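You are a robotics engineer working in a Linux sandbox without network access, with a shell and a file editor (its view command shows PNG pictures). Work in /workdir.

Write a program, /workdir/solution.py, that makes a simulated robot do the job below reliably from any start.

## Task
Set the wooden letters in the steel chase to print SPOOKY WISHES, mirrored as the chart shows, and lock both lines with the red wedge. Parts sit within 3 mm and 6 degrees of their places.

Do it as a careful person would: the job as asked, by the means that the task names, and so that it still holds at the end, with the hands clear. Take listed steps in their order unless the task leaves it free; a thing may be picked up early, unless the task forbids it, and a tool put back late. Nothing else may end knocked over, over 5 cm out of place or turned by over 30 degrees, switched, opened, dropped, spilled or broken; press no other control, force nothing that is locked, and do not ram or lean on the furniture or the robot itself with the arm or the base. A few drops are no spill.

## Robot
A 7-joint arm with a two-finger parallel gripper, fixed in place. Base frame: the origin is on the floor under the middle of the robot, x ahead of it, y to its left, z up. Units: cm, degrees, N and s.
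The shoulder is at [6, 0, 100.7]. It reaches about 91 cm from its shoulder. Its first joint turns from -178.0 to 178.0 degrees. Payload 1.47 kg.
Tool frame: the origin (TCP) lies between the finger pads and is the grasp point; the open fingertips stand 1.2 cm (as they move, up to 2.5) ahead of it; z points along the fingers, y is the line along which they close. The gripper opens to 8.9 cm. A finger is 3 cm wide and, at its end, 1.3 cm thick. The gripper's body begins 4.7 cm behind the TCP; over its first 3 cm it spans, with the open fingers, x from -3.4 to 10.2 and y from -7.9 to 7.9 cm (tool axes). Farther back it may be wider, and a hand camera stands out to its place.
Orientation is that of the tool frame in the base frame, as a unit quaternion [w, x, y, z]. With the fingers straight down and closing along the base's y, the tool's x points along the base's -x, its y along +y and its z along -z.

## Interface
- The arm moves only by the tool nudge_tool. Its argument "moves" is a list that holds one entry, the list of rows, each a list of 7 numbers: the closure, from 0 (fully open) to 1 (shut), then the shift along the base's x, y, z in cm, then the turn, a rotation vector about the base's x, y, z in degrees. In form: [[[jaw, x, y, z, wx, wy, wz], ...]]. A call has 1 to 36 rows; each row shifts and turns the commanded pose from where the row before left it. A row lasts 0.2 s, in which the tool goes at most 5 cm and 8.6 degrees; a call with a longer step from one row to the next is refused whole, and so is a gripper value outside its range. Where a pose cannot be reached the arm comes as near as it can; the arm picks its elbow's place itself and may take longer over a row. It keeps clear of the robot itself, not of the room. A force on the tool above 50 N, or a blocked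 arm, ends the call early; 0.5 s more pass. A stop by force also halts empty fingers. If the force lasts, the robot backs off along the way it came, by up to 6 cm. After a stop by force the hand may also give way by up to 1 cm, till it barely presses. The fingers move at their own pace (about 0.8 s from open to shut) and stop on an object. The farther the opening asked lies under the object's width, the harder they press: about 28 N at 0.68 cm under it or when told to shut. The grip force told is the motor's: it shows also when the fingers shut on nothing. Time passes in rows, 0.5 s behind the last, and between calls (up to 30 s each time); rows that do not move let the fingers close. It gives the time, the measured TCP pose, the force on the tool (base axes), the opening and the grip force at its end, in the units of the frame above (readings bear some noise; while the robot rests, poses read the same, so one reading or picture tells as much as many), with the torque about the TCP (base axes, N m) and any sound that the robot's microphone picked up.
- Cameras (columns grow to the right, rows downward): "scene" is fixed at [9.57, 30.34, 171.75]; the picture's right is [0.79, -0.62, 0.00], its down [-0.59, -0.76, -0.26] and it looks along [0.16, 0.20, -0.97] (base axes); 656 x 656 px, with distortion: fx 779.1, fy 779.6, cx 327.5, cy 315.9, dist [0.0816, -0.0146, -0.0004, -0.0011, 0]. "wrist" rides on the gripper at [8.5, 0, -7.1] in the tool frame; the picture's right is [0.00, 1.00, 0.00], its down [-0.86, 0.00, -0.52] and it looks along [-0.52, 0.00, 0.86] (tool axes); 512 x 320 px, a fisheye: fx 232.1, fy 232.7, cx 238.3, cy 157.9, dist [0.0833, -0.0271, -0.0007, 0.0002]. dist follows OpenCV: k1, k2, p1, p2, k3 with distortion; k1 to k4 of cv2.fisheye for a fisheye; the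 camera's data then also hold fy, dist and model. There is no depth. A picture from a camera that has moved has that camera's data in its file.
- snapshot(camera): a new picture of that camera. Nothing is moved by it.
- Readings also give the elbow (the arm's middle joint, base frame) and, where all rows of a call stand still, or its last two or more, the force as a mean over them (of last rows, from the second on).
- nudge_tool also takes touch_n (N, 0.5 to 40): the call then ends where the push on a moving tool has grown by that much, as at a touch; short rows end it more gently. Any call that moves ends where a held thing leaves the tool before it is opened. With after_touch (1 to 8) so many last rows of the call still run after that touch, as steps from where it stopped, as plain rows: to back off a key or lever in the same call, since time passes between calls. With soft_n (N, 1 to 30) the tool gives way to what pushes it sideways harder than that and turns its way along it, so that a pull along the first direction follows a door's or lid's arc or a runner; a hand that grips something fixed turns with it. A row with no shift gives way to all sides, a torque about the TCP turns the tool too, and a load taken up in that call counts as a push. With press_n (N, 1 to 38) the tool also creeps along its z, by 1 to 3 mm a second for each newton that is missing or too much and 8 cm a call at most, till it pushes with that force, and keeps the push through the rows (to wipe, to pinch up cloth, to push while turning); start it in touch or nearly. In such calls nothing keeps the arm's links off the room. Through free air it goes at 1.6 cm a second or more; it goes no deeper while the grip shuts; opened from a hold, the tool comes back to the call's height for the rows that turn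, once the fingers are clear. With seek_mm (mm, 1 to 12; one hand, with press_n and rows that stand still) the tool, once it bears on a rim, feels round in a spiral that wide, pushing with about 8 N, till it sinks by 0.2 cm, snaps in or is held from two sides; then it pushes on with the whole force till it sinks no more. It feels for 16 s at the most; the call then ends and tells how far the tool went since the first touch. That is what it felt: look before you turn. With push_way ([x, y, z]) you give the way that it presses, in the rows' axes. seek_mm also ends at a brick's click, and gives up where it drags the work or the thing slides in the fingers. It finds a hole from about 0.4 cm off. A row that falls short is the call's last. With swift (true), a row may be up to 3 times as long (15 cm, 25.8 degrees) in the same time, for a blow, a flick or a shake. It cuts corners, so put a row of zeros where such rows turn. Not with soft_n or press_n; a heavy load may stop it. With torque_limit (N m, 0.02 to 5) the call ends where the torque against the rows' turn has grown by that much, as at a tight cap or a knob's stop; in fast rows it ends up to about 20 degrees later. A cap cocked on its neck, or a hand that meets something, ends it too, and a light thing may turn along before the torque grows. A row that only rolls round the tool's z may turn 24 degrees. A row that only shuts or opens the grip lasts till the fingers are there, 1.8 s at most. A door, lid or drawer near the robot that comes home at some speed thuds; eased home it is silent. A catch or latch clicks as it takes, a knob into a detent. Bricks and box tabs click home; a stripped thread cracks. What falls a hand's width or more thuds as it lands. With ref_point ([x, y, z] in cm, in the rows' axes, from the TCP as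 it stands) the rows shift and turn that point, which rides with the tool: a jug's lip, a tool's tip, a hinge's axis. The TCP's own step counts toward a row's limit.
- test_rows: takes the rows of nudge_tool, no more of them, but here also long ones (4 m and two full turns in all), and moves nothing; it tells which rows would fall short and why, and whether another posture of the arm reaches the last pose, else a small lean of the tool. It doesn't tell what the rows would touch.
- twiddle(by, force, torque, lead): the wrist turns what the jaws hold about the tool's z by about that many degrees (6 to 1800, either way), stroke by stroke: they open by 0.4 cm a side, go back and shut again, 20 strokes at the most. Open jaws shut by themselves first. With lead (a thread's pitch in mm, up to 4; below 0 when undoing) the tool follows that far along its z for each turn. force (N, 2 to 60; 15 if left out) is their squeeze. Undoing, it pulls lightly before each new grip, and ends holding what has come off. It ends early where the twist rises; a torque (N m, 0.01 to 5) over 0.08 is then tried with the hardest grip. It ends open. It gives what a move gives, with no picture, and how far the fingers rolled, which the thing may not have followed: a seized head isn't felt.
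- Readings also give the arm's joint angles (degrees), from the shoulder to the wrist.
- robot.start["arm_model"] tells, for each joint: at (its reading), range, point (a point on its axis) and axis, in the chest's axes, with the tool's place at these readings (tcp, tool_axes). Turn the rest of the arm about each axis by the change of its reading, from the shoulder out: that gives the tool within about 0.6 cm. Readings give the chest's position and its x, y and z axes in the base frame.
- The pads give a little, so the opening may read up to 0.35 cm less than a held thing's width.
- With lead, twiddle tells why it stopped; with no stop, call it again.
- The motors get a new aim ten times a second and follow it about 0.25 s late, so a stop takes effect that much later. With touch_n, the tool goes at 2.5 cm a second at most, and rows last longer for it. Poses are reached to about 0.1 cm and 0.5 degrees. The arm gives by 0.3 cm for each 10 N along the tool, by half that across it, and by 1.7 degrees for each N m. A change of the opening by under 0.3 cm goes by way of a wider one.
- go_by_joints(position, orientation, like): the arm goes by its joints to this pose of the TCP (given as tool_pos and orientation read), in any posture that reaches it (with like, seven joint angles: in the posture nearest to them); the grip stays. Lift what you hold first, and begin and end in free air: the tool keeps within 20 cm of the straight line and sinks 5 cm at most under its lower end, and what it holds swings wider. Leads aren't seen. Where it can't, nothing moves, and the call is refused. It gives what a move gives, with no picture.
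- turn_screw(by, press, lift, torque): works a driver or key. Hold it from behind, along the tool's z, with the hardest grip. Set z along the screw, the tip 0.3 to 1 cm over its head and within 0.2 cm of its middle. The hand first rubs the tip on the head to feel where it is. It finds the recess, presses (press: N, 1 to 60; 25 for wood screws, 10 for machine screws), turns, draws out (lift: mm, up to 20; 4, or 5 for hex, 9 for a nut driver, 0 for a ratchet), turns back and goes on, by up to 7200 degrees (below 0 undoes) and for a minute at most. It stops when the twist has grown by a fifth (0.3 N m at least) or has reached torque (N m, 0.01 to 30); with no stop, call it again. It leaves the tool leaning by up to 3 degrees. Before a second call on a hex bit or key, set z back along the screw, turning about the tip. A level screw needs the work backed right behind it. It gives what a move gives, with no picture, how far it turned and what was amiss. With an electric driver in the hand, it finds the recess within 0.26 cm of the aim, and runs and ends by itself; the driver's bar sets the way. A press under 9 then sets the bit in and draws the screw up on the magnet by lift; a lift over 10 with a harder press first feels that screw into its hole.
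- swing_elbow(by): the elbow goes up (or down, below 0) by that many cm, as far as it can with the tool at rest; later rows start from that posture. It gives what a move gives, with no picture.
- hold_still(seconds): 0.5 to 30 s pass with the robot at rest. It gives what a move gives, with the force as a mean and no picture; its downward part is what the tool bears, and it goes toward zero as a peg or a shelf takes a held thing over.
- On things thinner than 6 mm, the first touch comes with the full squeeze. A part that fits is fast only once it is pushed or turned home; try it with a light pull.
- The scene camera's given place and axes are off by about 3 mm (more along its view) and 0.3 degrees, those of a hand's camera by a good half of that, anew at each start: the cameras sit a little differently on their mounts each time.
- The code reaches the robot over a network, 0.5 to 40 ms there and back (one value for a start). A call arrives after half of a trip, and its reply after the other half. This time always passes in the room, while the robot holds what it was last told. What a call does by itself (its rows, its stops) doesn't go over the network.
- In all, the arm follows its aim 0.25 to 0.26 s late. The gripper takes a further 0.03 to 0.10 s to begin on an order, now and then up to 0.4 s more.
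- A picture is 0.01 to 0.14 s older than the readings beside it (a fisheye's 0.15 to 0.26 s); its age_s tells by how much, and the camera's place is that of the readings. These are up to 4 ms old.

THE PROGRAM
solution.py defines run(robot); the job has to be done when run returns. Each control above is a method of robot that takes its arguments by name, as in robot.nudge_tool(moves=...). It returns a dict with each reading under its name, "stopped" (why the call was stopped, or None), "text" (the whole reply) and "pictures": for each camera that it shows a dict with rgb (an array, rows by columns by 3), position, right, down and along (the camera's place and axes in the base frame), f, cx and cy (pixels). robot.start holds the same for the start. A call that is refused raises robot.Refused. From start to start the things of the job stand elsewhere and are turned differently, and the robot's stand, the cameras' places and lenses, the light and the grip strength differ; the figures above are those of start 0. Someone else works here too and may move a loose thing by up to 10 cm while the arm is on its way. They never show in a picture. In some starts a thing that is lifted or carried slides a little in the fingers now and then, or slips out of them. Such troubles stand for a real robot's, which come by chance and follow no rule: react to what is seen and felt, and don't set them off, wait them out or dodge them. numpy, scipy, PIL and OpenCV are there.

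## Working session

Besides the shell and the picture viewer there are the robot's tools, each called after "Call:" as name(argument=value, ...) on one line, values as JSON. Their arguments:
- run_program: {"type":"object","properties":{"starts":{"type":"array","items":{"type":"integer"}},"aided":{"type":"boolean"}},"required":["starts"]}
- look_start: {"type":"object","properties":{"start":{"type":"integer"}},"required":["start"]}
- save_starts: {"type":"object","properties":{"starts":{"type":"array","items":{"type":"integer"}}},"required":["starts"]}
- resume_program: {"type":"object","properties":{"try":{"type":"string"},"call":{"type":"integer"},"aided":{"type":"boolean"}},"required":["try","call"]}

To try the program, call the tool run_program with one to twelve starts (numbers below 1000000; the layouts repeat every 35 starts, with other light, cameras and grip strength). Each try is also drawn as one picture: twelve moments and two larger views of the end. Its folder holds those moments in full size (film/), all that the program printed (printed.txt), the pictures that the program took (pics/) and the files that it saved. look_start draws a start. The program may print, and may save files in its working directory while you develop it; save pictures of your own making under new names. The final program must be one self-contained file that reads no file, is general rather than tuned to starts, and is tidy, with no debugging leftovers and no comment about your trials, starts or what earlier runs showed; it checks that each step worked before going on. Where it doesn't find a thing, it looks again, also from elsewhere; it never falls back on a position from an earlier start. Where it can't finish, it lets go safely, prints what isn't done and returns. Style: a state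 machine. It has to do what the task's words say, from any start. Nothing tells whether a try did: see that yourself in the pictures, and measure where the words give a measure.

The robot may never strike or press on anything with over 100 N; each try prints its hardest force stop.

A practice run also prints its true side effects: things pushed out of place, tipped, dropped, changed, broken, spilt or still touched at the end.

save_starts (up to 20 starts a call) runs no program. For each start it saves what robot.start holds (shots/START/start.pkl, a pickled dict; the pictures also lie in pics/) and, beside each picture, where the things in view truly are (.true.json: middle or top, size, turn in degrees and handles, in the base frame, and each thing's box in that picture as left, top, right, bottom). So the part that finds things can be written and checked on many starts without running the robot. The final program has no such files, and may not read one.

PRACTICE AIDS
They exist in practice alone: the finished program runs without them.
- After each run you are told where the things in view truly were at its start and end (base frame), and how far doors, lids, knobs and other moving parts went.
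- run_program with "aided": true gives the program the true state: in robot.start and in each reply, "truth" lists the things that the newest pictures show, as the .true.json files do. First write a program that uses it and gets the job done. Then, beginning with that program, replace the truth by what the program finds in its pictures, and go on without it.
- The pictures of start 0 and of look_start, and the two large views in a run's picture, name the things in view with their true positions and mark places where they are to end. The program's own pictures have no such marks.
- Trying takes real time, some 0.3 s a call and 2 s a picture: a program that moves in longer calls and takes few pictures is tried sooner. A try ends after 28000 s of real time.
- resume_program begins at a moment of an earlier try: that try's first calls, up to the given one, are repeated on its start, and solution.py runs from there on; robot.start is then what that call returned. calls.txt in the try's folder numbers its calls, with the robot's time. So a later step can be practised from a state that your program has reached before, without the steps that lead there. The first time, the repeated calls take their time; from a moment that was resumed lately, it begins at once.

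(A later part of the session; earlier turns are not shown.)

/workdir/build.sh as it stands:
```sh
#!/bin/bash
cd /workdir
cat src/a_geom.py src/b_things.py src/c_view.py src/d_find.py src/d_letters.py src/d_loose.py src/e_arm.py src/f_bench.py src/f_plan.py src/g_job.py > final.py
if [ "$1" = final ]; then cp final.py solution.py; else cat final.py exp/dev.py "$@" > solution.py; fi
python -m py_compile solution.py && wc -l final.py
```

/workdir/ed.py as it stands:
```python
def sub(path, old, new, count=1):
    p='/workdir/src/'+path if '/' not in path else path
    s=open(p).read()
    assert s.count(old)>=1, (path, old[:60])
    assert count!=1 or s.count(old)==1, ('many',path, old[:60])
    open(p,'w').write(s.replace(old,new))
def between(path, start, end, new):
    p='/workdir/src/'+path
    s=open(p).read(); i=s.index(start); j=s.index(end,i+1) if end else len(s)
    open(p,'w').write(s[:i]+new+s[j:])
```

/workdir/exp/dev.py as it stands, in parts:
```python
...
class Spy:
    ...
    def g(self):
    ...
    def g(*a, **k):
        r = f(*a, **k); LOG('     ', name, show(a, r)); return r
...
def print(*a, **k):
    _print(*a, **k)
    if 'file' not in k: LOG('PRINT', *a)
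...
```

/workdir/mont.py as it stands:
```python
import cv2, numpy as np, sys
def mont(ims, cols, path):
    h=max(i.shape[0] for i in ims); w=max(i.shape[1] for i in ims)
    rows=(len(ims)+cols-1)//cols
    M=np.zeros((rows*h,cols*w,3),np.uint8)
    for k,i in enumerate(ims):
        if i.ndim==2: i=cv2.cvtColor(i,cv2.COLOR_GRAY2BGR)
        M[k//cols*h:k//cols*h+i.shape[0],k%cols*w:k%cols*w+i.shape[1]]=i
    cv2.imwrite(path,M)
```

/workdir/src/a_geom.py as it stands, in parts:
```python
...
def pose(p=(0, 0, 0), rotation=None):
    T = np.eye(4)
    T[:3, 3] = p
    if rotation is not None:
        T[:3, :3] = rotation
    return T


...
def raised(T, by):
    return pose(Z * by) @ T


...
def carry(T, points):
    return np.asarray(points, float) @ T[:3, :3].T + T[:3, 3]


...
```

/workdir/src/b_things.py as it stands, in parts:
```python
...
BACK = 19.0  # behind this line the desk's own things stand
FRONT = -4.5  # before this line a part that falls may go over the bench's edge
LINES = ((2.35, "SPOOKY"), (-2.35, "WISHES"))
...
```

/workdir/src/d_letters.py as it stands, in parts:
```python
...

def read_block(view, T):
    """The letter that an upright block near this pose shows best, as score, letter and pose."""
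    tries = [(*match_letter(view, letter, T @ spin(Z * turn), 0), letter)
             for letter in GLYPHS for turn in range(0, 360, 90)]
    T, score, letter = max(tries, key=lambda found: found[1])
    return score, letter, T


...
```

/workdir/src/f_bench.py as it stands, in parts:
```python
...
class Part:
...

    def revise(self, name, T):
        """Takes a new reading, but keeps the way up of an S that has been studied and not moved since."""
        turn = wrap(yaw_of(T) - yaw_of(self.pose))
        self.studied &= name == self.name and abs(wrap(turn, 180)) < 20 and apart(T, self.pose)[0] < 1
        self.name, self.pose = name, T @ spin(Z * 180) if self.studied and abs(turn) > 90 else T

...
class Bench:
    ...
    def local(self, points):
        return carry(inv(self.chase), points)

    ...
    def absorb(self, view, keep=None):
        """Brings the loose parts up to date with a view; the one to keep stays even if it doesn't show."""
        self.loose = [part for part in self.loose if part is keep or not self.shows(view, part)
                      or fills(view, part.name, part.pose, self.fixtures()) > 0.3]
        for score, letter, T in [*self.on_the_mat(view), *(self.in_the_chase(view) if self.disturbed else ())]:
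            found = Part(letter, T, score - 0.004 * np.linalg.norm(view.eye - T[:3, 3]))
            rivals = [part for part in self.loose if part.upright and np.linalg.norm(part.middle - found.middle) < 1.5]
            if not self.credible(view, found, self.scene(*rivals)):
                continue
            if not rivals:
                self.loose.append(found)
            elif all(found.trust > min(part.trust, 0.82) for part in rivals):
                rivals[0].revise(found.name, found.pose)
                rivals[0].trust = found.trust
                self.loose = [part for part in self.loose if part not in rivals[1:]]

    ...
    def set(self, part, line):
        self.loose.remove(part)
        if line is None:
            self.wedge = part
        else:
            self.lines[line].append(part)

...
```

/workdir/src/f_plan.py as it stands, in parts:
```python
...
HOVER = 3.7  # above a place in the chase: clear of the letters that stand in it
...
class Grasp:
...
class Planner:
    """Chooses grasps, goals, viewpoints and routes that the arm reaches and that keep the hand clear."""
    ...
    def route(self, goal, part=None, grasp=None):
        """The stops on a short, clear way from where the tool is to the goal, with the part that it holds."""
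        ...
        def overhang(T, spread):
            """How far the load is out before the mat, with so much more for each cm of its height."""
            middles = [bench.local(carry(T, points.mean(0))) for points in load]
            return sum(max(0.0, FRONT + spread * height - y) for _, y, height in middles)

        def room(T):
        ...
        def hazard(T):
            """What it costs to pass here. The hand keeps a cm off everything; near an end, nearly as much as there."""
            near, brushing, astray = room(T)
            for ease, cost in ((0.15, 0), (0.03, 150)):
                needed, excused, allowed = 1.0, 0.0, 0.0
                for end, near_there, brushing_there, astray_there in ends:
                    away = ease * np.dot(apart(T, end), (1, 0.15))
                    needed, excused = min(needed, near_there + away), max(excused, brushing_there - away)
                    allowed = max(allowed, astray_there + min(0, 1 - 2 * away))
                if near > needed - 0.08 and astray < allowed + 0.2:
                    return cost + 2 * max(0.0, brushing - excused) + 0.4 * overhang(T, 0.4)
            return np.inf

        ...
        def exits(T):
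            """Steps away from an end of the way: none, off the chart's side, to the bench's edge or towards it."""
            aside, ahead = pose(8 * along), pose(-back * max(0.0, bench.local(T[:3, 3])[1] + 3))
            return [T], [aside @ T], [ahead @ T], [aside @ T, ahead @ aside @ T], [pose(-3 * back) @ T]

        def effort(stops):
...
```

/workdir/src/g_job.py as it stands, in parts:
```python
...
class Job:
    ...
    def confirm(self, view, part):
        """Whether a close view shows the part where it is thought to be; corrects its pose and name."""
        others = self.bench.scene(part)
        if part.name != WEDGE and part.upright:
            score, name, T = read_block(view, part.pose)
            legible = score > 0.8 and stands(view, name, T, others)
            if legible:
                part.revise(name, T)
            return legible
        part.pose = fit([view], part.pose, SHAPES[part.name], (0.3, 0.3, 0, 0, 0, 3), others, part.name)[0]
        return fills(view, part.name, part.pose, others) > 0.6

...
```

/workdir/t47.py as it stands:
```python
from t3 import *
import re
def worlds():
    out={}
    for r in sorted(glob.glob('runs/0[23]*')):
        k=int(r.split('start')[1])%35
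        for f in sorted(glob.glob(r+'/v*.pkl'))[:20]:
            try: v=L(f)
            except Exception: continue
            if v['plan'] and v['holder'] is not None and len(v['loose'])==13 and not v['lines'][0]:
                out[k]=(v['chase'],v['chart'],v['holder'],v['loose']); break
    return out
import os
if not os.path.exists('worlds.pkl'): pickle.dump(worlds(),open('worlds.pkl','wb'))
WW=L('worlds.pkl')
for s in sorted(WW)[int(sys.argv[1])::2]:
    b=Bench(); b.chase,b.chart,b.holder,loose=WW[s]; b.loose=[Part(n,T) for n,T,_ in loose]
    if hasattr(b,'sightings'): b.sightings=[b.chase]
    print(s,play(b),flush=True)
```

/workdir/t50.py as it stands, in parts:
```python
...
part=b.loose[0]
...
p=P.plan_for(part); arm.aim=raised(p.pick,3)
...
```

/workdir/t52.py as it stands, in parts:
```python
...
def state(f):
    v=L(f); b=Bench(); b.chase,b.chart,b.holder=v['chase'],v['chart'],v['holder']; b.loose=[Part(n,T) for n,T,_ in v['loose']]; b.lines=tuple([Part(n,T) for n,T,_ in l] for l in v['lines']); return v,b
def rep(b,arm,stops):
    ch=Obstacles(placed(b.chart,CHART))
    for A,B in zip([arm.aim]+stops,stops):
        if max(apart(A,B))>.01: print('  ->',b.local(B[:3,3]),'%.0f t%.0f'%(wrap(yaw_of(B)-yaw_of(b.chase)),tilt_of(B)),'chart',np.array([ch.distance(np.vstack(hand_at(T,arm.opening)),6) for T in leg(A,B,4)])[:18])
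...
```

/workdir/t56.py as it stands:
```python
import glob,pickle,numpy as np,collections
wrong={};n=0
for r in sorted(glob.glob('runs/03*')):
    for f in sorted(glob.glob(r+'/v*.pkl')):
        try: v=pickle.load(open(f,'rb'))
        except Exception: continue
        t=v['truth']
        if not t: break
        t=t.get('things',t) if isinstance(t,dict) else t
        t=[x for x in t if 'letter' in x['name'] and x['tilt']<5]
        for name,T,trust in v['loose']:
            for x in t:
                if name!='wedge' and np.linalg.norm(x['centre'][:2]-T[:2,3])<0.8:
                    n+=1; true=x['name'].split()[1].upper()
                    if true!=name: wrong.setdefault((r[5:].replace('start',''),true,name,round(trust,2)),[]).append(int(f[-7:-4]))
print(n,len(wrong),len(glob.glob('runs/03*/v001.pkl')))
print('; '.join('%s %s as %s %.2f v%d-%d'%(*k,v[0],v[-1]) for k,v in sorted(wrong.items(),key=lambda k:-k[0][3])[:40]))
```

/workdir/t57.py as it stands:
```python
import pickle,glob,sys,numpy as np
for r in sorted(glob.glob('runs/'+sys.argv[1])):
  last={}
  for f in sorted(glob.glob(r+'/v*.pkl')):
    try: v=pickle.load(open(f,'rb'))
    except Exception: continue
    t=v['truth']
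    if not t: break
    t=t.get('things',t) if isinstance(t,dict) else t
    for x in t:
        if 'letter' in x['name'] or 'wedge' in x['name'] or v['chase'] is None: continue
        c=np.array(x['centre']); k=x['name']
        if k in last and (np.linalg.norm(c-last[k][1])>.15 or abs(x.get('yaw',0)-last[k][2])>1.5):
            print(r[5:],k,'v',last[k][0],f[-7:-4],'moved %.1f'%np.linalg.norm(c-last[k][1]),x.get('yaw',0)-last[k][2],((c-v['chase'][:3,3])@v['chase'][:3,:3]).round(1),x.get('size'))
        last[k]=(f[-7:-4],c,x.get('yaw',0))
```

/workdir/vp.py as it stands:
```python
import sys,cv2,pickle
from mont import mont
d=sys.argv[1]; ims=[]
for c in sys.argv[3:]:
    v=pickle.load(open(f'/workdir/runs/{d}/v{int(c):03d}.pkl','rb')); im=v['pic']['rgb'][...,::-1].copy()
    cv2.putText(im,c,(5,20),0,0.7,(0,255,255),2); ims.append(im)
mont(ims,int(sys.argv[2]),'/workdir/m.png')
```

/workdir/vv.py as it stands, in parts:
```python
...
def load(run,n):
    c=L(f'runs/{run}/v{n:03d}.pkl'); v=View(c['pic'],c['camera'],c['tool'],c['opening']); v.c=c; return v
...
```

```bash
cd /workdir && awk '/view 63 /{f=1} f{print} /view 65 /{exit}' runs/039_start312/log.txt | grep -v " test " | cut -c1-160; python vp.py 039_start312 2 64 65
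```

```text
    #416 view 63 
APPROACH S
    #418 792s n1  [19.39 12.34  6.67] yaw -60.3 tilt 158 F [0. 0. 0.] op 4.73 J [-44  62  47 -62]  
    #420 795s n13  [17.59 15.95  6.15] yaw -52.2 tilt 120 F [-0.  0. -1.] op 4.73 J [ -24  115   44 -123]  
    #421 view 64 
      read_block 0.96 S [16.67 16.97 -0.  ] yaw -83.4 tilt 0 flip 0.014
  plan S [16.67 16.97 -0.  ] yaw -83.4 tilt 0 | G [1.08 0.69 3.25] yaw 32.7 tilt 60.0 op 4.0 | goal [17.5  2.   0. ] yaw -81.9 tilt 0 False cpu 7.9
GRASP S
    #423 804s n1  [17.58 15.95  6.16] yaw -52.2 tilt 120 F [ 0. -0. -0.] op 3.99 J [ -24  115   44 -123]  
    #425 806s n6  [17.4  16.14  6.31] yaw -50.6 tilt 120 F [ 0. -0. -0.] op 3.99 J [ -24  114   45 -122]  
    #426 808s n9 5 [17.45 16.15  3.27] yaw -50.6 tilt 120 F [-0.  0. -0.] op 3.99 J [ -23  116   46 -125]  
    #427 809s n1  [17.44 16.15  3.22] yaw -50.6 tilt 120 F [-0.  1. -0.] op 3.31 J [ -23  116   46 -125]  
    #428 811s n5  [17.42 16.25  6.43] yaw -50.6 tilt 120 F [ 1. -0. -0.] op 3.31 J [ -24  113   45 -122]  
BRING S
    #430 815s n12  [18.02  1.12  7.02] yaw -49.5 tilt 120 F [ 1. -1. -0.] op 3.31 J [ -24  119   48 -142]  
SET_DOWN S
    #431 816s n2  [18.08  1.12  6.98] yaw -49.5 tilt 120 F [-1. -1. -0.] op 3.31 J [ -24  119   48 -142]  
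    #432 820s n19 4 [18.41  1.12  3.27] yaw -49.5 tilt 120 F [ 1. -0.  1.] op 3.31 J [ -25  123   52 -145]  
    #433 821s n1  [18.4   1.15  3.06] yaw -49.5 tilt 120 F [ 0. -0. -1.] op 3.85 J [ -25  123   52 -146]  
    #434 823s n7  [18.37  1.17  6.38] yaw -49.4 tilt 120 F [ 0. -0. -0.] op 3.85 J [ -26  120   50 -142]  
CHOOSE S
  plan S [17.57  2.08 -0.  ] yaw -81.9 tilt 0 | G [-0.7   0.    3.63] yaw -0.0 tilt 0.0 op 4.2 | goal [-4.82 -2.35  0.5 ] yaw 0.0 tilt 0 True cpu 0.3
APPROACH S
    #436 824s n1  [18.38  1.16  6.36] yaw -49.4 tilt 120 F [-0. -1. -0.] op 4.18 J [ -26  120   50 -142]  
    #438 829s n19  [17.5   2.85  6.64] yaw -81.9 tilt 180 F [-0. -0.  0.] op 4.18 J [-46  37  60 -22]  
    #439 view 65 
```

View /workdir/m.png

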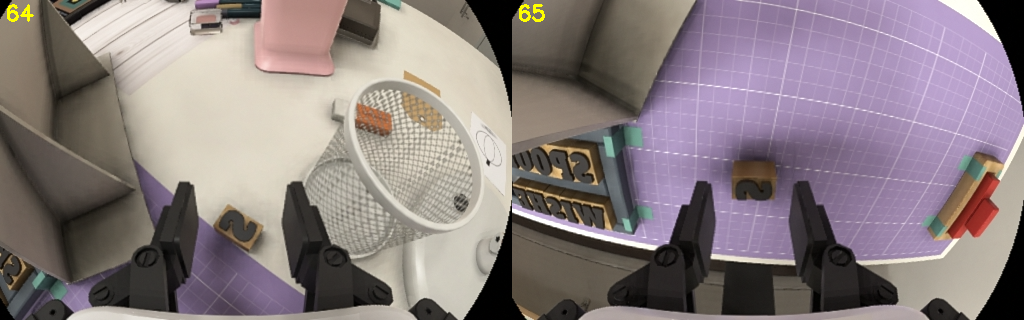

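```bash
cd /workdir && head -22 src/a_geom.py && grep -n "read_block\|Part(" src/*.py exp/dev.py | cut -c1-150 && python - <<'E'
from ed import *
sub('d_letters.py','''def read_block(view, T):
    """The letter that an upright block near this pose shows best, as score, letter and pose."""
''','''def read_block(view, T, expected):
    """The letter on an upright block near this pose, as score, letter and pose; in doubt, the expected one."""
''')
sub('d_letters.py','''    T, score, letter = max(tries, key=lambda found: found[1])
    return score, letter, T
''','''    T, score, letter = max(tries, key=lambda found: found[1] + 0.05 * (found[2] == expected))
    return score, letter, T
''')
sub('g_job.py','read_block(view, part.pose)','read_block(view, part.pose, part.name)')
sub('f_bench.py','''    def revise(self, name, T):
''','''    def __post_init__(self):
        self.votes = Counter({self.name: max(0.1, self.trust - 0.6)})

    def gives_way_to(self, found):
        """Counts a new reading. The letter that was read most holds, in the pose of a good, late reading."""
        self.votes.update(found.votes)
        if found.name != self.name:
            return self.votes[found.name] > self.votes[self.name]
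        return found.trust > min(self.trust, 0.82)

    def revise(self, name, T):
''')
sub('f_bench.py','elif all(found.trust > min(part.trust, 0.82) for part in rivals):','elif all(part.gives_way_to(found) for part in rivals):')
sub('f_plan.py','''            """Steps away from an end of the way: none, off the chart's side, to the bench's edge or towards it."""
            aside, ahead = pose(8 * along), pose(-back * max(0.0, bench.local(T[:3, 3])[1] + 3))
            return [T], [aside @ T], [ahead @ T], [aside @ T, ahead @ aside @ T], [pose(-3 * back) @ T]
''','''            """Steps away from an end of the way: none, off the chart's side, to the bench's edge or in from it."""
            y = bench.local(T[:3, 3])[1]
            aside, ahead, inward = pose(8 * along), pose(-back * max(0.0, y + 3)), pose(back * max(0.0, 1 - y))
            return [T], [aside @ T], [ahead @ T], [aside @ T, ahead @ aside @ T], [pose(-3 * back) @ T], [inward @ T]
''')
sub('f_plan.py','0.4 * overhang(T, 0.4)','0.8 * overhang(T, 0.45)')
E
cat > t58.py <<'E'
from t52 import *
v,b=state('runs/039_start349/v025.pkl'); part=[p for p in b.loose if p.name=='K'][0]; g=Grasp(v['plan'][1],2.27)
arm=NS(aim=raised(part.pose@g.tool,3),opening=2.3,can_reach=lambda st:True,bent_back=False); P=Planner(arm,b)
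t0=time.time(); rep(b,arm,P.route(raised(v['plan'][2]@g.tool,HOVER),part,g)); print(time.time()-t0)
E
./build.sh; python t58.py | cut -c1-60; python t50.py
```

```text
"""Sets the wooden letters in the chase to print SPOOKY WISHES and locks both lines with the red wedge.

The hand camera finds the chase, the chart and the wedge's holder, and reads the letters. Each part is confirmed
from close by, gripped, lowered into its line by feel, slid home and checked in a new picture. A part that has been
moved, has slipped or does not stand in its place is looked for again, stood upright if need be, and set anew.
Job, at the end of the file, is the state machine. Poses are 4 x 4 matrices; units are cm, degrees and N.
"""
import functools
import heapq
import itertools
from collections import Counter
from dataclasses import dataclass

import cv2
import numpy as np
from scipy import ndimage, optimize
from scipy.spatial import ConvexHull
from scipy.spatial.transform import Rotation

# ---------------------------------------------------------------- geometry

X, Y, Z = np.eye(3)
src/d_letters.py:62:def read_block(view, T):
src/f_bench.py:131:            found = Part(letter, T, score - 0.004 * np.linalg.norm(view.eye - T[:3, 3]))
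src/g_job.py:89:        part = Part(name, T)
src/g_job.py:221:            score, name, T = read_block(view, part.pose)
exp/dev.py:64:_spy('read_block', lambda a, r: '%.2f %s %s flip %.3f' % (r[0], r[1], _uv(r[2]), r[0] - match_letter(a[0], r[1], r[2] @ spin(Z * 180), 0
2052 final.py
  -> [42.2  1.   7.8] -79 t180 chart [6 6]
  -> [-3.8  2.3  7.8] 90 t180 chart [6.  6.  6.  6.  6.  6. 
1.8172023296356201
[46.  -9.9  5.9] -42 t120 roll -105 part [44.1 -8.2  3.8] 90.00000007244302 [39.5  1.4 -0. ]
[46.   1.   9.4] -42 t120 roll -100 part [44.1  2.7  7.3]
[30.8 -0.4  9.4] -85 t150 roll 0 part [31.  -2.5  6.9]
[30.8 -0.4  8.2] -85 t150 roll 0 part [31.  -2.5  5.7]
-7.653426726572754
```

```bash
cd /workdir && python - <<'E'
from ed import *
sub('b_things.py',"FRONT = -4.5  # before this line a part that falls may go over the bench's edge","FRONT, SIDE = -4.5, 41.0  # beyond these lines a part that falls may go over the bench's edge")
sub('f_plan.py','''            """How far the load is out before the mat, with so much more for each cm of its height."""
            middles = [bench.local(carry(T, points.mean(0))) for points in load]
            return sum(max(0.0, FRONT + spread * height - y) for _, y, height in middles)
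''','''            """How far the load is out towards the bench's edge, with so much more for each cm of its height."""
            middles = [bench.local(carry(T, points.mean(0))) for points in load]
            return sum(max(0.0, max(FRONT - y, x - SIDE) + spread * height) for x, y, height in middles)
''')
sub('f_plan.py','''            y = bench.local(T[:3, 3])[1]
            aside, ahead, inward = pose(8 * along), pose(-back * max(0.0, y + 3)), pose(back * max(0.0, 1 - y))
''','''            x, y, _ = bench.local(T[:3, 3])
            aside, ahead = pose(8 * along), pose(-back * max(0.0, y + 3))
            inward = pose(back * max(0.0, FRONT + 5 - y) - along * max(0.0, x - SIDE + 5))
''')
E
./build.sh; python t58.py | cut -c1-60; python t50.py; python - <<'E'
import pickle,numpy as np,glob
# where the desk's fixed things stand in the chase's frame, per layout
out=set()
for r in sorted(glob.glob('/workdir/runs/03*')):
    for f in sorted(glob.glob(r+'/v00[3-6].pkl')):
        v=pickle.load(open(f,'rb')); t=v['truth']
        if not t or v['chase'] is None: continue
        t=t.get('things',t) if isinstance(t,dict) else t
        for x in t:
            if 'pen pot' in x['name']: out.add(tuple(((np.array(x['centre'])-v['chase'][:3,3])@v['chase'][:3,:3]).round(0)[:2].tolist()))
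print(out)
E
```

```text
2053 final.py
  -> [36.   0.5  7.8] -79 t180 chart [6 6 6]
  -> [-3.8  2.3  7.8] 90 t180 chart [6.  6.  6.  6.  6.  6. 
2.0241212844848633
[46.  -9.9  5.9] -42 t120 roll -105 part [44.1 -8.2  3.8] 90.00000007244302 [39.5  1.4 -0. ]
[36.   0.5  8.2] -42 t120 roll -94 part [34.1  2.2  6.1]
[30.8 -0.4  8.2] -85 t150 roll 0 part [31.  -2.5  5.7]
[30.8 -0.4  8.2] -85 t150 roll 0 part [31.  -2.5  5.7]
-7.653426726572754
{(22.0, 24.0), (23.0, 23.0), (23.0, 24.0), (22.0, 23.0)}
```

```bash
cd /workdir && rm -rf runs/*/pics; cp -r src src_040; (nohup sh -c 'python t47.py 0 > e0.txt; python t47.py 1 > e1.txt' >/dev/null 2>&1 &)
```

```text
(no output)
```

Call:
run_program(starts=[349,384,385,388,391,393,396,398], aided=true)

```text
start 349: the program ran to its end; ended at 941 s after 507 calls; force stops 0; side effects: none; picture: runs/040_start349/film.png
truly, at the start (base frame, cm): letter s block middle [44.0, 52.6, 76.2], turned 75.0 degrees; letter p block middle [50.0, 48.6, 76.2], turned -111.0 degrees; letter o block middle [38.0, 55.9, 76.2], turned -105.0 degrees; letter o block middle [37.9, 44.1, 76.2], turned 147.0 degrees; letter k block middle [48.8, 25.8, 76.2], turned 144.0 degrees; letter y block middle [42.3, 61.9, 76.2], turned -161.0 degrees; letter w block middle [29.7, 48.6, 76.2], turned 138.0 degrees; letter i block middle [57.9, 36.6, 76.2], turned 35.0 degrees; letter s block middle [44.9, 32.9, 76.2], turned -107.0 degrees; letter h block middle [58.9, 44.3, 76.2], turned 26.0 degrees; letter e block middle [44.2, 38.7, 76.2], turned -50.0 degrees; letter s block middle [42.6, 46.1, 76.2], turned 78.0 degrees; locking wedge middle [50.6, 41.5, 77.0], turned 52.0 degrees; type chart middle [22.4, 75.1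, 83.1], turned -38.0 degrees
truly, at the end (base frame, cm): letter s block middle [22.4, 56.7, 76.7], turned -45.0 degrees; letter p block middle [27.5, 58.3, 76.7], turned -45.0 degrees; letter o block middle [26.1, 59.7, 76.7], turned -45.0 degrees; letter o block middle [24.6, 61.2, 76.7], turned 135.0 degrees; letter k block middle [23.0, 62.8, 76.7], turned -45.0 degrees; letter y block middle [21.5, 64.2, 76.7], turned -45.0 degrees; letter w block middle [25.0, 54.1, 76.7], turned -45.0 degrees; letter i block middle [23.5, 55.7, 76.7], turned 135.0 degrees; letter s block middle [18.1, 61.0, 76.7], turned -45.0 degrees; letter h block middle [20.9, 58.2, 76.7], turned -45.0 degrees; letter e block middle [19.4, 59.7, 76.7], turned -45.0 degrees; letter s block middle [28.8, 56.9, 76.7], turned -45.0 degrees; locking wedge middle [18.5, 64.0, 77.5], turned -45.0 degrees; type chart middle [22.4, 75.1, 83.1], turned -38.0 degrees; pen pot middle [55.5, 60.5, 79.9], turned 135.0 degrees; mounted word stamp middle [45.8, 85.9, 76.1], turned 177.0 degrees
truly, parts that move: desk lamp switch slides from 0 (shut) to 2 (open) mm: -0 at the start, -0 to -0 on the way, -0 at the end
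bring: stopped in row 1: the held thing left the tool
bring: stopped in row 7: the held thing left the tool
SPOOKY WISHES is set and locked.
time 941 calls 507 views 79

start 384: the program ran to its end; ended at 741 s after 419 calls; force stops 0; side effects: none; picture: runs/040_start384/film.png
truly, at the start (base frame, cm): letter s block middle [44.0, 52.6, 76.2], turned 75.0 degrees; letter p block middle [50.0, 48.6, 76.2], turned -111.0 degrees; letter o block middle [38.0, 55.9, 76.2], turned -105.0 degrees; letter o block middle [37.9, 44.1, 76.2], turned 147.0 degrees; letter k block middle [48.8, 25.8, 76.2], turned 144.0 degrees; letter y block middle [42.3, 61.9, 76.2], turned -161.0 degrees; letter w block middle [29.7, 48.6, 76.2], turned 138.0 degrees; letter i block middle [57.9, 36.6, 76.2], turned 35.0 degrees; letter s block middle [44.9, 32.9, 76.2], turned -107.0 degrees; letter h block middle [58.9, 44.3, 76.2], turned 26.0 degrees; letter e block middle [44.2, 38.7, 76.2], turned -50.0 degrees; letter s block middle [42.6, 46.1, 76.2], turned 78.0 degrees; locking wedge middle [50.6, 41.5, 77.0], turned 52.0 degrees
truly, at the end (base frame, cm): letter s block middle [22.4, 56.7, 76.7], turned -45.0 degrees; letter p block middle [27.5, 58.3, 76.7], turned -45.0 degrees; letter o block middle [26.1, 59.7, 76.7], turned -45.0 degrees; letter o block middle [24.6, 61.2, 76.7], turned 135.0 degrees; letter k block middle [23.0, 62.8, 76.7], turned -45.0 degrees; letter y block middle [21.5, 64.2, 76.7], turned -45.0 degrees; letter w block middle [25.0, 54.1, 76.7], turned -45.0 degrees; letter i block middle [23.5, 55.6, 76.7], turned 135.0 degrees; letter s block middle [28.8, 56.9, 76.7], turned -45.0 degrees; letter h block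 middle [20.9, 58.2, 76.7], turned 135.0 degrees; letter e block middle [19.4, 59.7, 76.7], turned -45.0 degrees; letter s block middle [18.1, 61.0, 76.7], turned -45.0 degrees; locking wedge middle [18.6, 64.0, 77.5], turned -45.0 degrees; type chart middle [22.4, 75.1, 83.1], turned -38.0 degrees; pen pot middle [55.5, 60.5, 79.9], turned 135.0 degrees; mounted word stamp middle [45.8, 85.9, 76.1], turned 177.0 degrees
truly, parts that move: desk lamp switch slides from 0 (shut) to 2 (open) mm: -0 at the start, -0 to -0 on the way, -0 at the end
SPOOKY WISHES is set and locked.
time 741 calls 419 views 59

start 385: the program ran to its end; ended at 801 s after 463 calls; force stops 0; side effects: none; picture: runs/040_start385/film.png
truly, at the start (base frame, cm): letter s block middle [32.0, 42.9, 76.2], turned 135.0 degrees; letter p block middle [39.2, 52.6, 76.2], turned 106.0 degrees; letter o block middle [37.9, 64.2, 76.2], turned -40.0 degrees; letter o block middle [37.2, 40.9, 76.2], turned -156.0 degrees; letter k block middle [36.4, 56.6, 76.2], turned 55.0 degrees; letter y block middle [21.0, 52.9, 76.2], turned 39.0 degrees; letter w block middle [53.0, 49.0, 76.2], turned 176.0 degrees; letter i block middle [35.3, 68.5, 76.2], turned 122.0 degrees; letter s block middle [22.5, 58.1, 76.2], turned 51.0 degrees; letter h block middle [28.0, 56.5, 76.2], turned 158.0 degrees; letter e block middle [32.7, 61.2, 76.2], turned 66.0 degrees; letter s block middle [30.0, 49.5, 76.2], turned 74.0 degrees; locking wedge middle [44.2, 48.1, 77.0], turned 93.0 degrees
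truly, at the end (base frame, cm): letter s block middle [21.8, 64.1, 76.7], turned -45.0 degrees; letter p block middle [20.4, 65.4, 76.7], turned -45.0 degrees; letter o block middle [19.0, 66.8, 76.7], turned -45.0 degrees; letter o block middle [17.5, 68.3, 76.7], turned 135.0 degrees; letter k block middle [15.9, 69.8, 76.7], turned -45.0 degrees; letter y block middle [14.5, 71.4, 76.7], turned -45.0 degrees; letter w block middle [18.0, 61.2, 76.7], turned -45.0 degrees; letter i block middle [16.4, 62.7, 76.7], turned 135.0 degrees; letter s block middle [15.3, 63.8, 76.7], turned -45.0 degrees; letter h block middle [13.8, 65.3, 76.7], turned 135.0 degrees; letter e block middle [12.3, 66.8, 76.7], turned -45.0 degrees; letter s block middle [11.0, 68.1, 76.7], turned -46.0 degrees; locking wedge middle [11.3, 71.0, 77.5], turned 135.0 degrees; type chart middle [20.7, 79.4, 83.1], turned -35.0 degrees; pen pot middle [48.4, 67.5, 79.9], turned 135.0 degrees; mounted word stamp middle [38.7, 93.0, 76.1], turned 177.0 degrees
truly, parts that move: desk lamp switch slides from 0 (shut) to 2 (open) mm: -0 at the start, -0 to -0 on the way, -0 at the end
study: S is not where it was seen
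SPOOKY WISHES is set and locked.
time 801 calls 463 views 68

start 388: the program ran to its end; ended at 813 s after 440 calls; force stops 0; side effects: none; picture: runs/040_start388/film.png
truly, at the start (base frame, cm): letter s block middle [66.2, 10.1, 76.2], turned 140.0 degrees; letter p block middle [45.9, 25.9, 76.2], turned -8.0 degrees; letter o block middle [67.9, 15.2, 76.2], turned 83.0 degrees; letter o block middle [48.4, 34.8, 76.2], turned 88.0 degrees; letter k block middle [48.4, 11.1, 76.2], turned 127.0 degrees; letter y block middle [55.2, 29.3, 76.2], turned -4.0 degrees; letter w block middle [59.7, 19.9, 76.2], turned 134.0 degrees; letter i block middle [61.0, 14.5, 76.2], turned 69.0 degrees; letter s block middle [48.4, 20.8, 76.2], turned -87.0 degrees; letter h block middle [67.2, 28.3, 76.2], turned -151.0 degrees; letter e block middle [60.5, 28.3, 76.2], turned 42.0 degrees; letter s block middle [66.7, 21.3, 76.2], turned -120.0 degrees; locking wedge middle [65.5, 3.5, 77.0], turned 133.0 degrees
truly, at the end (base frame, cm): letter s block middle [55.6, 39.9, 76.7], turned -90.0 degrees; letter p block middle [55.7, 41.8, 76.7], turned -90.0 degrees; letter o block middle [55.7, 45.9, 76.7], turned 90.0 degrees; letter o block middle [55.6, 43.8, 76.7], turned 90.0 degrees; letter k block middle [55.7, 48.1, 76.7], turned -90.0 degrees; letter y block middle [55.7, 50.2, 76.7], turned -90.0 degrees; letter w block middle [50.9, 40.5, 76.7], turned -90.0 degrees; letter i block middle [51.0, 42.7, 76.7], turned -90.0 degrees; letter s block middle [51.0, 44.3, 76.7], turned -90.0 degrees; letter h block middle [50.9, 46.4, 76.7], turned -90.0 degrees; letter e block middle [50.9, 48.5, 76.7], turned -90.0 degrees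; letter s block middle [51.0, 50.3, 76.7], turned -90.0 degrees; locking wedge middle [53.4, 52.0, 77.5], turned -90.0 degrees; type chart middle [68.4, 51.6, 83.1], turned -81.0 degrees; pen pot middle [77.0, 23.5, 79.9], turned 90.0 degrees; mounted word stamp middle [88.1, 48.4, 76.1], turned 132.0 degrees
truly, parts that move: desk lamp switch slides from 0 (shut) to 2 (open) mm: -0 at the start, -0 to -0 on the way, -0 at the end
bring: stopped in row 1: the held thing left the tool
grasp: stopped in row 5: the held thing left the tool
bring: stopped in row 16: the held thing left the tool
SPOOKY WISHES is set and locked.
time 813 calls 440 views 68

start 391: the program ran to its end; ended at 875 s after 479 calls; force stops 0; side effects: none; picture: runs/040_start391/film.png
truly, at the start (base frame, cm): letter s block middle [47.4, 43.7, 76.2], turned -119.0 degrees; letter p block middle [49.9, 58.9, 76.2], turned 85.0 degrees; letter o block middle [48.5, 32.3, 76.2], turned 44.0 degrees; letter o block middle [66.6, 43.1, 76.2], turned -49.0 degrees; letter k block middle [61.3, 46.7, 76.2], turned -74.0 degrees; letter y block middle [52.8, 54.7, 76.2], turned -57.0 degrees; letter w block middle [54.8, 48.1, 76.2], turned 67.0 degrees; letter i block middle [47.1, 52.4, 76.2], turned -158.0 degrees; letter s block middle [37.4, 55.9, 76.2], turned -43.0 degrees; letter h block middle [35.0, 51.6, 76.2], turned -144.0 degrees; letter e block middle [40.3, 50.0, 76.2], turned -39.0 degrees; letter s block middle [39.1, 43.2, 76.2], turned -121.0 degrees; locking wedge middle [55.5, 36.4, 77.4], turned -45.0 degrees
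truly, at the end (base frame, cm): letter s block middle [32.3, 60.5, 76.7], turned -45.0 degrees; letter p block middle [31.0, 61.8, 76.7], turned -45.0 degrees; letter o block middle [29.6, 63.3, 76.7], turned -45.0 degrees; letter o block middle [28.1, 64.8, 76.7], turned -45.0 degrees; letter k block middle [26.6, 66.3, 76.7], turned -45.0 degrees; letter y block middle [25.0, 67.9, 76.7], turned -45.0 degrees; letter w block middle [28.6, 57.6, 76.7], turned -45.0 degrees; letter i block middle [27.0, 59.1, 76.7], turned -45.0 degrees; letter s block middle [25.9, 60.3, 76.7], turned -45.0 degrees; letter h block middle [24.4, 61.7, 76.7], turned 135.0 degrees; letter e block middle [22.9, 63.2, 76.7], turned -45.0 degrees; letter s block middle [21.6, 64.6, 76.7], turned -45.0 degrees; locking wedge middle [22.0, 67.5, 77.5], turned -45.0 degrees; type chart middle [34.4, 70.5, 83.1], turned -47.0 degrees; pen pot middle [59.0, 64.0, 79.9], turned 135.0 degrees; mounted word stamp middle [49.3, 89.4, 76.1], turned 177.0 degrees
truly, parts that move: desk lamp switch slides from 0 (shut) to 2 (open) mm: -0 at the start, -0 to -0 on the way, -0 at the end
SPOOKY WISHES is set and locked.
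time 875 calls 479 views 69

start 393: the program ran to its end; ended at 1097 s after 621 calls; force stops 0; side effects: none; picture: runs/040_start393/film.png
truly, at the start (base frame, cm): letter s block middle [52.9, 42.0, 76.2], turned 44.0 degrees; letter p block middle [36.3, 38.4, 76.2], turned -118.0 degrees; letter o block middle [36.4, 51.5, 76.2], turned -35.0 degrees; letter o block middle [48.3, 52.5, 76.2], turned 135.0 degrees; letter k block middle [53.4, 49.2, 76.2], turned 133.0 degrees; letter y block middle [45.9, 47.9, 76.2], turned 86.0 degrees; letter w block middle [42.6, 43.9, 76.2], turned 145.0 degrees; letter i block middle [49.4, 24.5, 76.2], turned 16.0 degrees; letter s block middle [44.9, 56.6, 76.2], turned 46.0 degrees; letter h block middle [39.6, 33.7, 76.2], turned 100.0 degrees; letter e block middle [35.3, 67.3, 76.2], turned 125.0 degrees; letter s block middle [30.9, 45.0, 76.2], turned -175.0 degrees; locking wedge middle [52.0, 32.9, 77.4], turned -45.0 degrees
truly, at the end (base frame, cm): letter s block middle [28.8, 57.0, 76.7], turned -45.0 degrees; letter p block middle [27.5, 58.3, 76.7], turned -45.0 degrees; letter o block middle [24.6, 61.2, 76.7], turned 135.0 degrees; letter o block middle [26.1, 59.7, 76.7], turned 135.0 degrees; letter k block middle [23.0, 62.7, 76.7], turned -45.0 degrees; letter y block middle [21.5, 64.3, 76.7], turned -45.0 degrees; letter w block middle [25.0, 54.1, 76.7], turned -45.0 degrees; letter i block middle [23.5, 55.6, 76.7], turned -45.0 degrees; letter s block middle [18.1, 61.0, 76.7], turned -45.0 degrees; letter h block middle [20.9, 58.2, 76.7], turned 135.0 degrees; letter e block middle [19.4, 59.7, 76.7], turned -45.0 degrees; letter s block middle [22.4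, 56.8, 76.7], turned -45.0 degrees; locking wedge middle [18.6, 64.0, 77.5], turned -45.0 degrees; pen pot middle [55.5, 60.5, 79.9], turned 135.0 degrees; type chart middle [18.7, 75.1, 83.1], turned -22.0 degrees; eraser middle [60.1, 68.6, 75.6], turned 155.0 degrees
truly, parts that move: desk lamp switch slides from 0 (shut) to 2 (open) mm: -0 at the start, -0 to -0 on the way, -0 at the end; swing lid turns from 0 (shut) to 80 (open) degrees: 0 at the start, 0 to 0 on the way, 0 at the end
bring: stopped in row 9: the held thing left the tool
bring: stopped in row 32: the held thing left the tool
grasp: stopped in row 5: the held thing left the tool
SPOOKY WISHES is set and locked.
time 1097 calls 621 views 89

start 396: the program ran to its end; ended at 718 s after 395 calls; force stops 0; side effects: none; picture: runs/040_start396/film.png
truly, at the start (base frame, cm): letter s block middle [41.0, 38.0, 76.2], turned 43.0 degrees; letter p block middle [38.1, 33.0, 76.2], turned -150.0 degrees; letter o block middle [26.4, 36.9, 76.2], turned 26.0 degrees; letter o block middle [30.9, 30.8, 76.2], turned 77.0 degrees; letter k block middle [40.5, 21.0, 76.2], turned -170.0 degrees; letter y block middle [52.5, 20.6, 76.2], turned 22.0 degrees; letter w block middle [48.4, 36.4, 76.2], turned -58.0 degrees; letter i block middle [43.7, 44.6, 76.2], turned 72.0 degrees; letter s block middle [28.8, 41.1, 76.2], turned -98.0 degrees; letter h block middle [53.3, 34.2, 76.2], turned 142.0 degrees; letter e block middle [35.0, 40.0, 76.2], turned -36.0 degrees; letter s block middle [46.0, 31.2, 76.2], turned -19.0 degrees; locking wedge middle [58.0, 27.4, 77.0], turned -2.0 degrees
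truly, at the end (base frame, cm): letter s block middle [14.6, 50.5, 76.7], turned -45.0 degrees; letter p block middle [24.0, 47.7, 76.7], turned -45.0 degrees; letter o block middle [22.6, 49.1, 76.7], turned -45.0 degrees; letter o block middle [21.0, 50.6, 76.7], turned 135.0 degrees; letter k block middle [19.5, 52.1, 76.7], turned -45.0 degrees; letter y block middle [18.0, 53.7, 76.7], turned -45.0 degrees; letter w block middle [21.5, 43.5, 76.7], turned -45.0 degrees; letter i block middle [19.9, 45.0, 76.7], turned 135.0 degrees; letter s block middle [18.8, 46.1, 76.7], turned -45.0 degrees; letter h block middle [17.4, 47.6, 76.7], turned 135.0 degrees; letter e block middle [15.9, 49.1, 76.7], turned -45.0 degrees; letter s block middle [25.3, 46.3, 76.7], turned -45.0 degrees; locking wedge middle [14.9, 53.3, 77.5], turned 135.0 degrees; type chart middle [29.4, 58.0, 83.1], turned -53.0 degrees; pen pot middle [52.0, 49.9, 79.9], turned 135.0 degrees; eraser middle [56.6, 58.0, 75.6], turned 155.0 degrees
truly, parts that move: desk lamp switch slides from 0 (shut) to 2 (open) mm: -0 at the start, -0 to -0 on the way, -0 at the end
SPOOKY WISHES is set and locked.
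time 718 calls 395 views 62

start 398: the program ran to its end; ended at 728 s after 427 calls; force stops 0; side effects: none; picture: runs/040_start398/film.png
truly, at the start (base frame, cm): letter s block middle [30.4, 35.8, 76.2], turned 18.0 degrees; letter p block middle [39.2, 45.5, 76.2], turned -35.0 degrees; letter o block middle [48.3, 37.2, 76.2], turned -44.0 degrees; letter o block middle [40.1, 30.0, 76.2], turned -24.0 degrees; letter k block middle [26.3, 38.7, 76.2], turned 154.0 degrees; letter y block middle [32.4, 30.0, 76.2], turned -103.0 degrees; letter w block middle [44.8, 46.7, 76.2], turned -138.0 degrees; letter i block middle [35.9, 47.1, 76.2], turned 134.0 degrees; letter s block middle [37.3, 34.9, 76.2], turned -96.0 degrees; letter h block middle [32.2, 43.0, 76.2], turned -39.0 degrees; letter e block middle [43.8, 15.0, 76.2], turned -131.0 degrees; letter s block middle [47.4, 28.6, 76.2], turned 82.0 degrees; locking wedge middle [53.5, 32.3, 77.0], turned -48.0 degrees; desk lamp middle [71.0, 49.1, 97.8], turned 135.0 degrees; pen pot middle [52.0, 49.9, 79.9], turned 135.0 degrees; desk lamp switch middle [62.6, 47.3, 77.2], slid to -0.0 (shut 0.0, open 0.2)
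truly, at the end (base frame, cm): letter s block middle [18.8, 46.1, 76.7], turned -45.0 degrees; letter p block middle [24.0, 47.7, 76.7], turned -45.0 degrees; letter o block middle [21.1, 50.6, 76.7], turned -45.0 degrees; letter o block middle [22.6, 49.1, 76.7], turned -45.0 degrees; letter k block middle [19.5, 52.2, 76.7], turned -45.0 degrees; letter y block middle [18.0, 53.7, 76.7], turned -45.0 degrees; letter w block middle [21.5, 43.5, 76.7], turned -45.0 degrees; letter i block middle [20.0, 45.0, 76.7], turned -45.0 degrees; letter s block middle [14.5, 50.4, 76.7], turned -45.0 degrees; letter h block middle [17.4, 47.6, 76.7], turned 135.0 degrees; letter e block middle [15.9, 49.1, 76.7], turned -45.0 degrees; letter s block middle [25.2, 46.3, 76.7], turned -45.0 degrees; locking wedge middle [15.0, 53.4, 77.5], turned -45.0 degrees; type chart middle [26.8, 61.7, 83.1], turned -39.0 degrees; pen pot middle [52.0, 49.9, 79.9], turned 135.0 degrees; mounted word stamp middle [42.2, 75.3, 76.1], turned 177.0 degrees
truly, parts that move: desk lamp switch slides from 0 (shut) to 2 (open) mm: -0 at the start, -0 to -0 on the way, -0 at the end
SPOOKY WISHES is set and locked.
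time 728 calls 427 views 64
```

```bash
cd /workdir; cat e0.txt e1.txt | sort -n | sed 's/ r\?[0-9]*s\b//g' | grep -E "NONE|h-|h[6-9]|h1[0-9]|NOVIEW| i[0-9]| y-" | cut -c1-170; cat e0.txt e1.txt | wc -l; cat e0.txt e1.txt | grep -oE " r[0-9]+s" | tr -d 'rs ' | sort -n | tail -4 | tr '\n' ' '; python t57.py '040*'; sed -i "s/runs\/03\*/runs\/04*/g" t56.py; python t56.py; for s in 393 385; do ./lg.sh 040_start$s | cut -c1-1100; done; rm -rf runs/*/pics
```

```text
1 13: Y|-10 c0.9, S|10 h7
5 14: S|45, P|-30, O|45, Ox0, Kx0, Y>mat|0, Yx0, W|0 h7, I|10, S|0, H|0, E|30, S|0 h7, w|0
7 13: P|0, O|0, O|45, K|0, Y|0, Wx-10, I|20, S|0, H|45, E|0, S|0 h7
20 14: S|0, P|0, Kx10, Y|-10, I|30, w>mat|60 h6, w|-10
31 14: Ox20 h7, Y|0, W|0 h7, S|0 h5, E|0, S>matx60
33 13: O|-10, W|0 h9
16
21 22 24 27 3137 3 8
040_385 H as K 0.81 v4-5; 040_393 H as K 0.77 v6-6; 040_349 K as I 0.63 v4-4
040_start393: [wedge] sea[wedge 0.85 err 0.2 t0/0] stu #47 S [0.95S f0.001]|0 i(0.12) P|0 #87 O [0.90O]|0 {#100 186s n9  [1.45 2.17 7.92]  row 9: SLIP; the comman} <<#100 bring: row 9: SLIP>> rec sea #125 O [0.87O]x20 i(2.22) clo(-0.02) #163 O [0.89O]|0 {#176 313s n32  [-0.78  2.43  7.85]  row 32: SLIP; the c} <<#176 bring: row 32: SLIP>> rec sea[O 0.53 err 0.1 t1/0] #200 O [0.87O]x0>mat set #217 O [0.91O]|0 i put set(0.49) clo(-0.01) O|0 #300 K [0.93K]x20>mat set K|10 Y|10 W|0 I|0 stu S|0 H|0 #458 E [0.94E]|45>mat set #494 E [0.96E]|0 E|0 stu S|10 #555 wedge |0 {#566 986s n5  [39.48  1.91  8.35]  row 5: SLIP; the com} <<#566 grasp: row 5: SLIP>> rec sea[wedge 0.87 err 0.0 t0/0] #587 wedge |0 i(-0.07) <<#621 DONE>> <<#621 time 1097 calls 621 views 89>>
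040_start385: [wedge] sea[wedge 0.85 err 0.1 t0/0] stu #49 S [0.91S f0.007]|0 i put set(0.00) S|0 P|0 #126 O [0.80O][0.90O]x20 i(2.21) clo(-0.02) O|0 K|10 Y|10 W|30 #254 I [0.90I]|45>mat set I|0 clo(-0.06) stu #314 S [0.96S f0.012]x0 i(2.05) clo(-0.06) H|0 E|0 stu <<#395 study: S is not where it was seen>> rec stu #401 S [0.92S f0.002]|0 i(-0.05) #434 wedge |10 i(-0.04) <<#463 DONE>> <<#463 time 801 calls 463 views 68>>
```

```bash
cd /workdir && pkill -f t47.py; sleep 1; pkill -f t47.py; python - <<'E'
from ed import *
sub('f_plan.py','''"""How far the load is out towards the bench's edge, with so much more for each cm of its height."""''','''"""How far the load is out towards the bench's edge, plus the spread of a fall from its height."""''')
sub('f_plan.py','spread * height)','spread * height ** 2)')
sub('f_plan.py','0.8 * overhang(T, 0.45)','0.6 * overhang(T, 0.08)')
E
./build.sh; python t58.py | cut -c1-60; python t50.py | head -3; sed 's/for s in sorted(WW)\[int(sys.argv\[1\])::2\]:/for s in map(int,sys.argv[1:]):/' t47.py > t59.py
(nohup python t59.py 1 5 7 10 34 > e0.txt 2>&1 &) ; (nohup python t59.py 31 33 30 32 > e1.txt 2>&1 &)
for r in 385 393; do grep -v " test " runs/040_start$r/log.txt | awk '/^PUT_ASIDE/ && !f {f=NR} {a[NR]=$0} END{for(i=f-27;i<f+1;i++)print a[i]}' | cut -c1-135 | sed 's/J \[.*\]//'; echo; done
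```

```text
2053 final.py
  -> [36.   0.5  7.8] -79 t180 chart [6 6 6]
  -> [-3.8  2.3  7.8] 90 t180 chart [6.  6.  6.  6.  6.  6. 
3.0395123958587646
[46.  -9.9  5.9] -42 t120 roll -105 part [44.1 -8.2  3.8] 90.00000007244302 [39.5  1.4 -0. ]
[36.   0.5  8.2] -42 t120 roll -94 part [34.1  2.2  6.1]
[30.8 -0.4  8.2] -85 t150 roll 0 part [31.  -2.5  5.7]
    #57 120s n4  [28.46 -5.38  6.59] yaw 179.4 tilt 180 F [-0.  0.  1.] op 4.12   
    #58 122s n9 5 [28.55 -5.45  3.71] yaw 179.4 tilt 180 F [-1.  0.  1.] op 4.12   
    #59 123s n1  [28.55 -5.45  3.72] yaw 178.9 tilt 180 F [ 0. -0.  0.] op 2.78   
    #60 125s n5  [28.58 -5.3   6.58] yaw 179.0 tilt 180 F [-0.  0. -0.] op 2.78   
BRING S
    #62 133s n29  [5.77 2.38 7.68] yaw -0.1 tilt 180 F [-0.  0. -0.] op 2.78   
INSERT S
    #63 view 14 
      refit [-0.02 -0.07] 0.09 [15.77 66.66] -44.97
    #64 134s n2  [5.74 2.45 7.86] yaw 0.2 tilt 180 F [ 0.  0. -0.] op 2.78   
    #65 138s n19 8 [5.62 2.57 5.15] yaw 0.2 tilt 180 F [ 0. -0.  0.] op 2.78  stopped in row 18: the force on the to
    #66 140s n3  [5.6  2.59 5.54] yaw 0.2 tilt 180 F [-0. -0. -0.] op 2.78   
    #67 142s n10 3 [5.43 1.74 5.54] yaw 0.2 tilt 180 F [ 0. -0.  0.] op 2.78   
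    #68 143s n4  [5.57 2.51 5.49] yaw 0.2 tilt 180 F [-0. -0.  1.] op 2.78   
    #69 145s n7  [5.71 2.58 7.85] yaw 0.2 tilt 180 F [-0. -0. -1.] op 2.78   
    #70 146s n2  [5.76 1.92 7.84] yaw -0.3 tilt 180 F [-1.  0. -1.] op 2.78   
    #71 150s n19 8 [5.62 2.1  5.27] yaw -0.2 tilt 180 F [ 1. -0. -1.] op 2.78  stopped in row 18: the force on the t
    #72 152s n3  [5.77 1.89 5.73] yaw -0.2 tilt 180 F [-0. -0. -0.] op 2.78   
    #73 154s n10 3 [5.81 1.2  5.66] yaw -0.3 tilt 180 F [ 1. -0.  0.] op 2.78   
    #74 155s n4  [5.79 2.08 5.66] yaw -0.3 tilt 180 F [-0. -0. -0.] op 2.78   
    #75 157s n7  [5.81 2.12 7.88] yaw -0.3 tilt 180 F [1. 1. 0.] op 2.78   
    #76 158s n2  [5.62 2.59 7.84] yaw 0.3 tilt 180 F [-0.  1. -0.] op 2.78   
    #77 162s n19 8 [5.71 2.59 5.23] yaw 0.2 tilt 179 F [ 1. -1. -0.] op 2.78  stopped in row 18: the force on the to
    #78 163s n3  [5.78 2.61 5.55] yaw 0.2 tilt 180 F [-1. -0.  0.] op 2.78   
    #79 166s n9 3 [5.64 1.78 5.64] yaw 0.3 tilt 180 F [ 0.  1. -1.] op 2.78   
    #80 167s n4  [5.72 2.62 5.57] yaw 0.3 tilt 180 F [-0. -0.  1.] op 2.78   
    #81 169s n7  [5.67 2.61 7.79] yaw 0.2 tilt 180 F [-0. -0. -0.] op 2.78   
PUT_ASIDE S

    #225 410s n6  [12.46  1.62  6.72] yaw 13.5 tilt 180 F [ 0. -0. -0.] op 4.21   
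    #226 412s n9 5 [12.46  1.7   3.52] yaw 13.5 tilt 180 F [-1. -1.  0.] op 4.21   
    #227 414s n1  [12.46  1.7   3.53] yaw 13.5 tilt 180 F [ 1.  1. -1.] op 2.8   
    #228 415s n5  [12.46  1.64  6.74] yaw 13.5 tilt 180 F [ 0. -0.  0.] op 2.8   
BRING O
    #230 418s n9  [-0.79  2.62  8.  ] yaw 0.0 tilt 180 F [-1. -0. -1.] op 2.8   
INSERT O
    #231 view 40 
      refit [-0.05  0.07] 0.13 [22.88 59.7 ] -45.06
    #232 420s n2  [-0.77  2.44  7.97] yaw -0.1 tilt 180 F [ 0. -0.  0.] op 2.8   
    #233 422s n19 8 [-0.74  2.34  6.45] yaw -0.1 tilt 180 F [0. 0. 0.] op 2.8  stopped in row 12: the force on the t
    #234 424s n3  [-0.72  2.33  6.65] yaw -0.1 tilt 180 F [-1. -1. -0.] op 2.8   
    #235 426s n10 3 [-0.75  1.34  6.79] yaw -0.1 tilt 180 F [-0.  0. -1.] op 2.8   
    #236 428s n4  [-0.81  2.34  6.72] yaw -0.1 tilt 180 F [ 0.  0. -1.] op 2.8   
    #237 429s n5  [-0.89  2.45  7.7 ] yaw -0.1 tilt 180 F [-0.  0.  0.] op 2.8   
    #238 430s n2  [-0.83  2.15  7.9 ] yaw -0.2 tilt 180 F [ 1. -0. -0.] op 2.8   
    #239 433s n19 8 [-0.71  1.99  6.23] yaw 0.1 tilt 180 F [-1. -0.  0.] op 2.8  stopped in row 12: the force on the
    #240 434s n3  [-0.66  1.92  6.89] yaw 0.1 tilt 180 F [ 0. -1. -1.] op 2.8   
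    #241 437s n10 3 [-0.57  1.2   6.94] yaw 0.1 tilt 180 F [ 0.  0. -0.] op 2.8   
    #242 438s n4  [-0.63  2.11  6.91] yaw 0.1 tilt 180 F [1. 1. 0.] op 2.8   
    #243 440s n5  [-0.8   1.87  7.88] yaw 0.1 tilt 180 F [-0.  0. -0.] op 2.8   
    #244 441s n3  [-0.64  2.6   7.92] yaw 0.0 tilt 180 F [-0. -0.  0.] op 2.8   
    #245 444s n19 8 [-0.77  2.86  6.35] yaw 0.0 tilt 180 F [-0.  0.  0.] op 2.8  stopped in row 13: the force on the
    #246 445s n3  [-0.73  2.71  6.79] yaw 0.0 tilt 180 F [0. 0. 0.] op 2.8   
    #247 448s n10 3 [-0.51  2.08  6.81] yaw 0.0 tilt 180 F [-0. -0. -0.] op 2.8   
    #248 449s n4  [-0.6   2.96  6.87] yaw 0.0 tilt 180 F [ 0. -0.  0.] op 2.8   
    #249 450s n5  [-0.58  2.94  7.86] yaw 0.0 tilt 180 F [-2.  0.  1.] op 2.8   
PUT_ASIDE O
```

```bash
cd /workdir && for i in $(seq 56); do pgrep -f t59.py >/dev/null || break; sleep 10; done; cat e0.txt e1.txt | sort -n | cut -c1-230
```

```text
1 13: Y|-10 c0.9, S|10 h7 r6s
5 14: Y>mat|0 r5s, W|0 h7 r8s, E|30 r9s, S|0 h7 r9s
7 13: S|0 h7 r8s
10 15: S>mat|20, O|45 h7 r15s, Kx0 c0.9, Y|10 r7s, H>mat|60 r7s c0.5 19s
30 14: Ox10 h7 r11s, K|0 h7 r10s, Y>mat|30, I|0 r8s, S|20 h7 r6s, H|0 r7s
31 14: Ox20 h7 r5s, W|0 h7 r7s, S|0 h5, S>matx60
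32 14: S>mat|60 9s, O|10 r10s, K|0 r6s, Y|-10 r7s, W|0 r7s, Ix0 r8s, H|0 r7s, S|10 r13s, w|0 r9s
33 13: O|-10 r5s, W|0 r6s
34 13: Y|20 r8s
```

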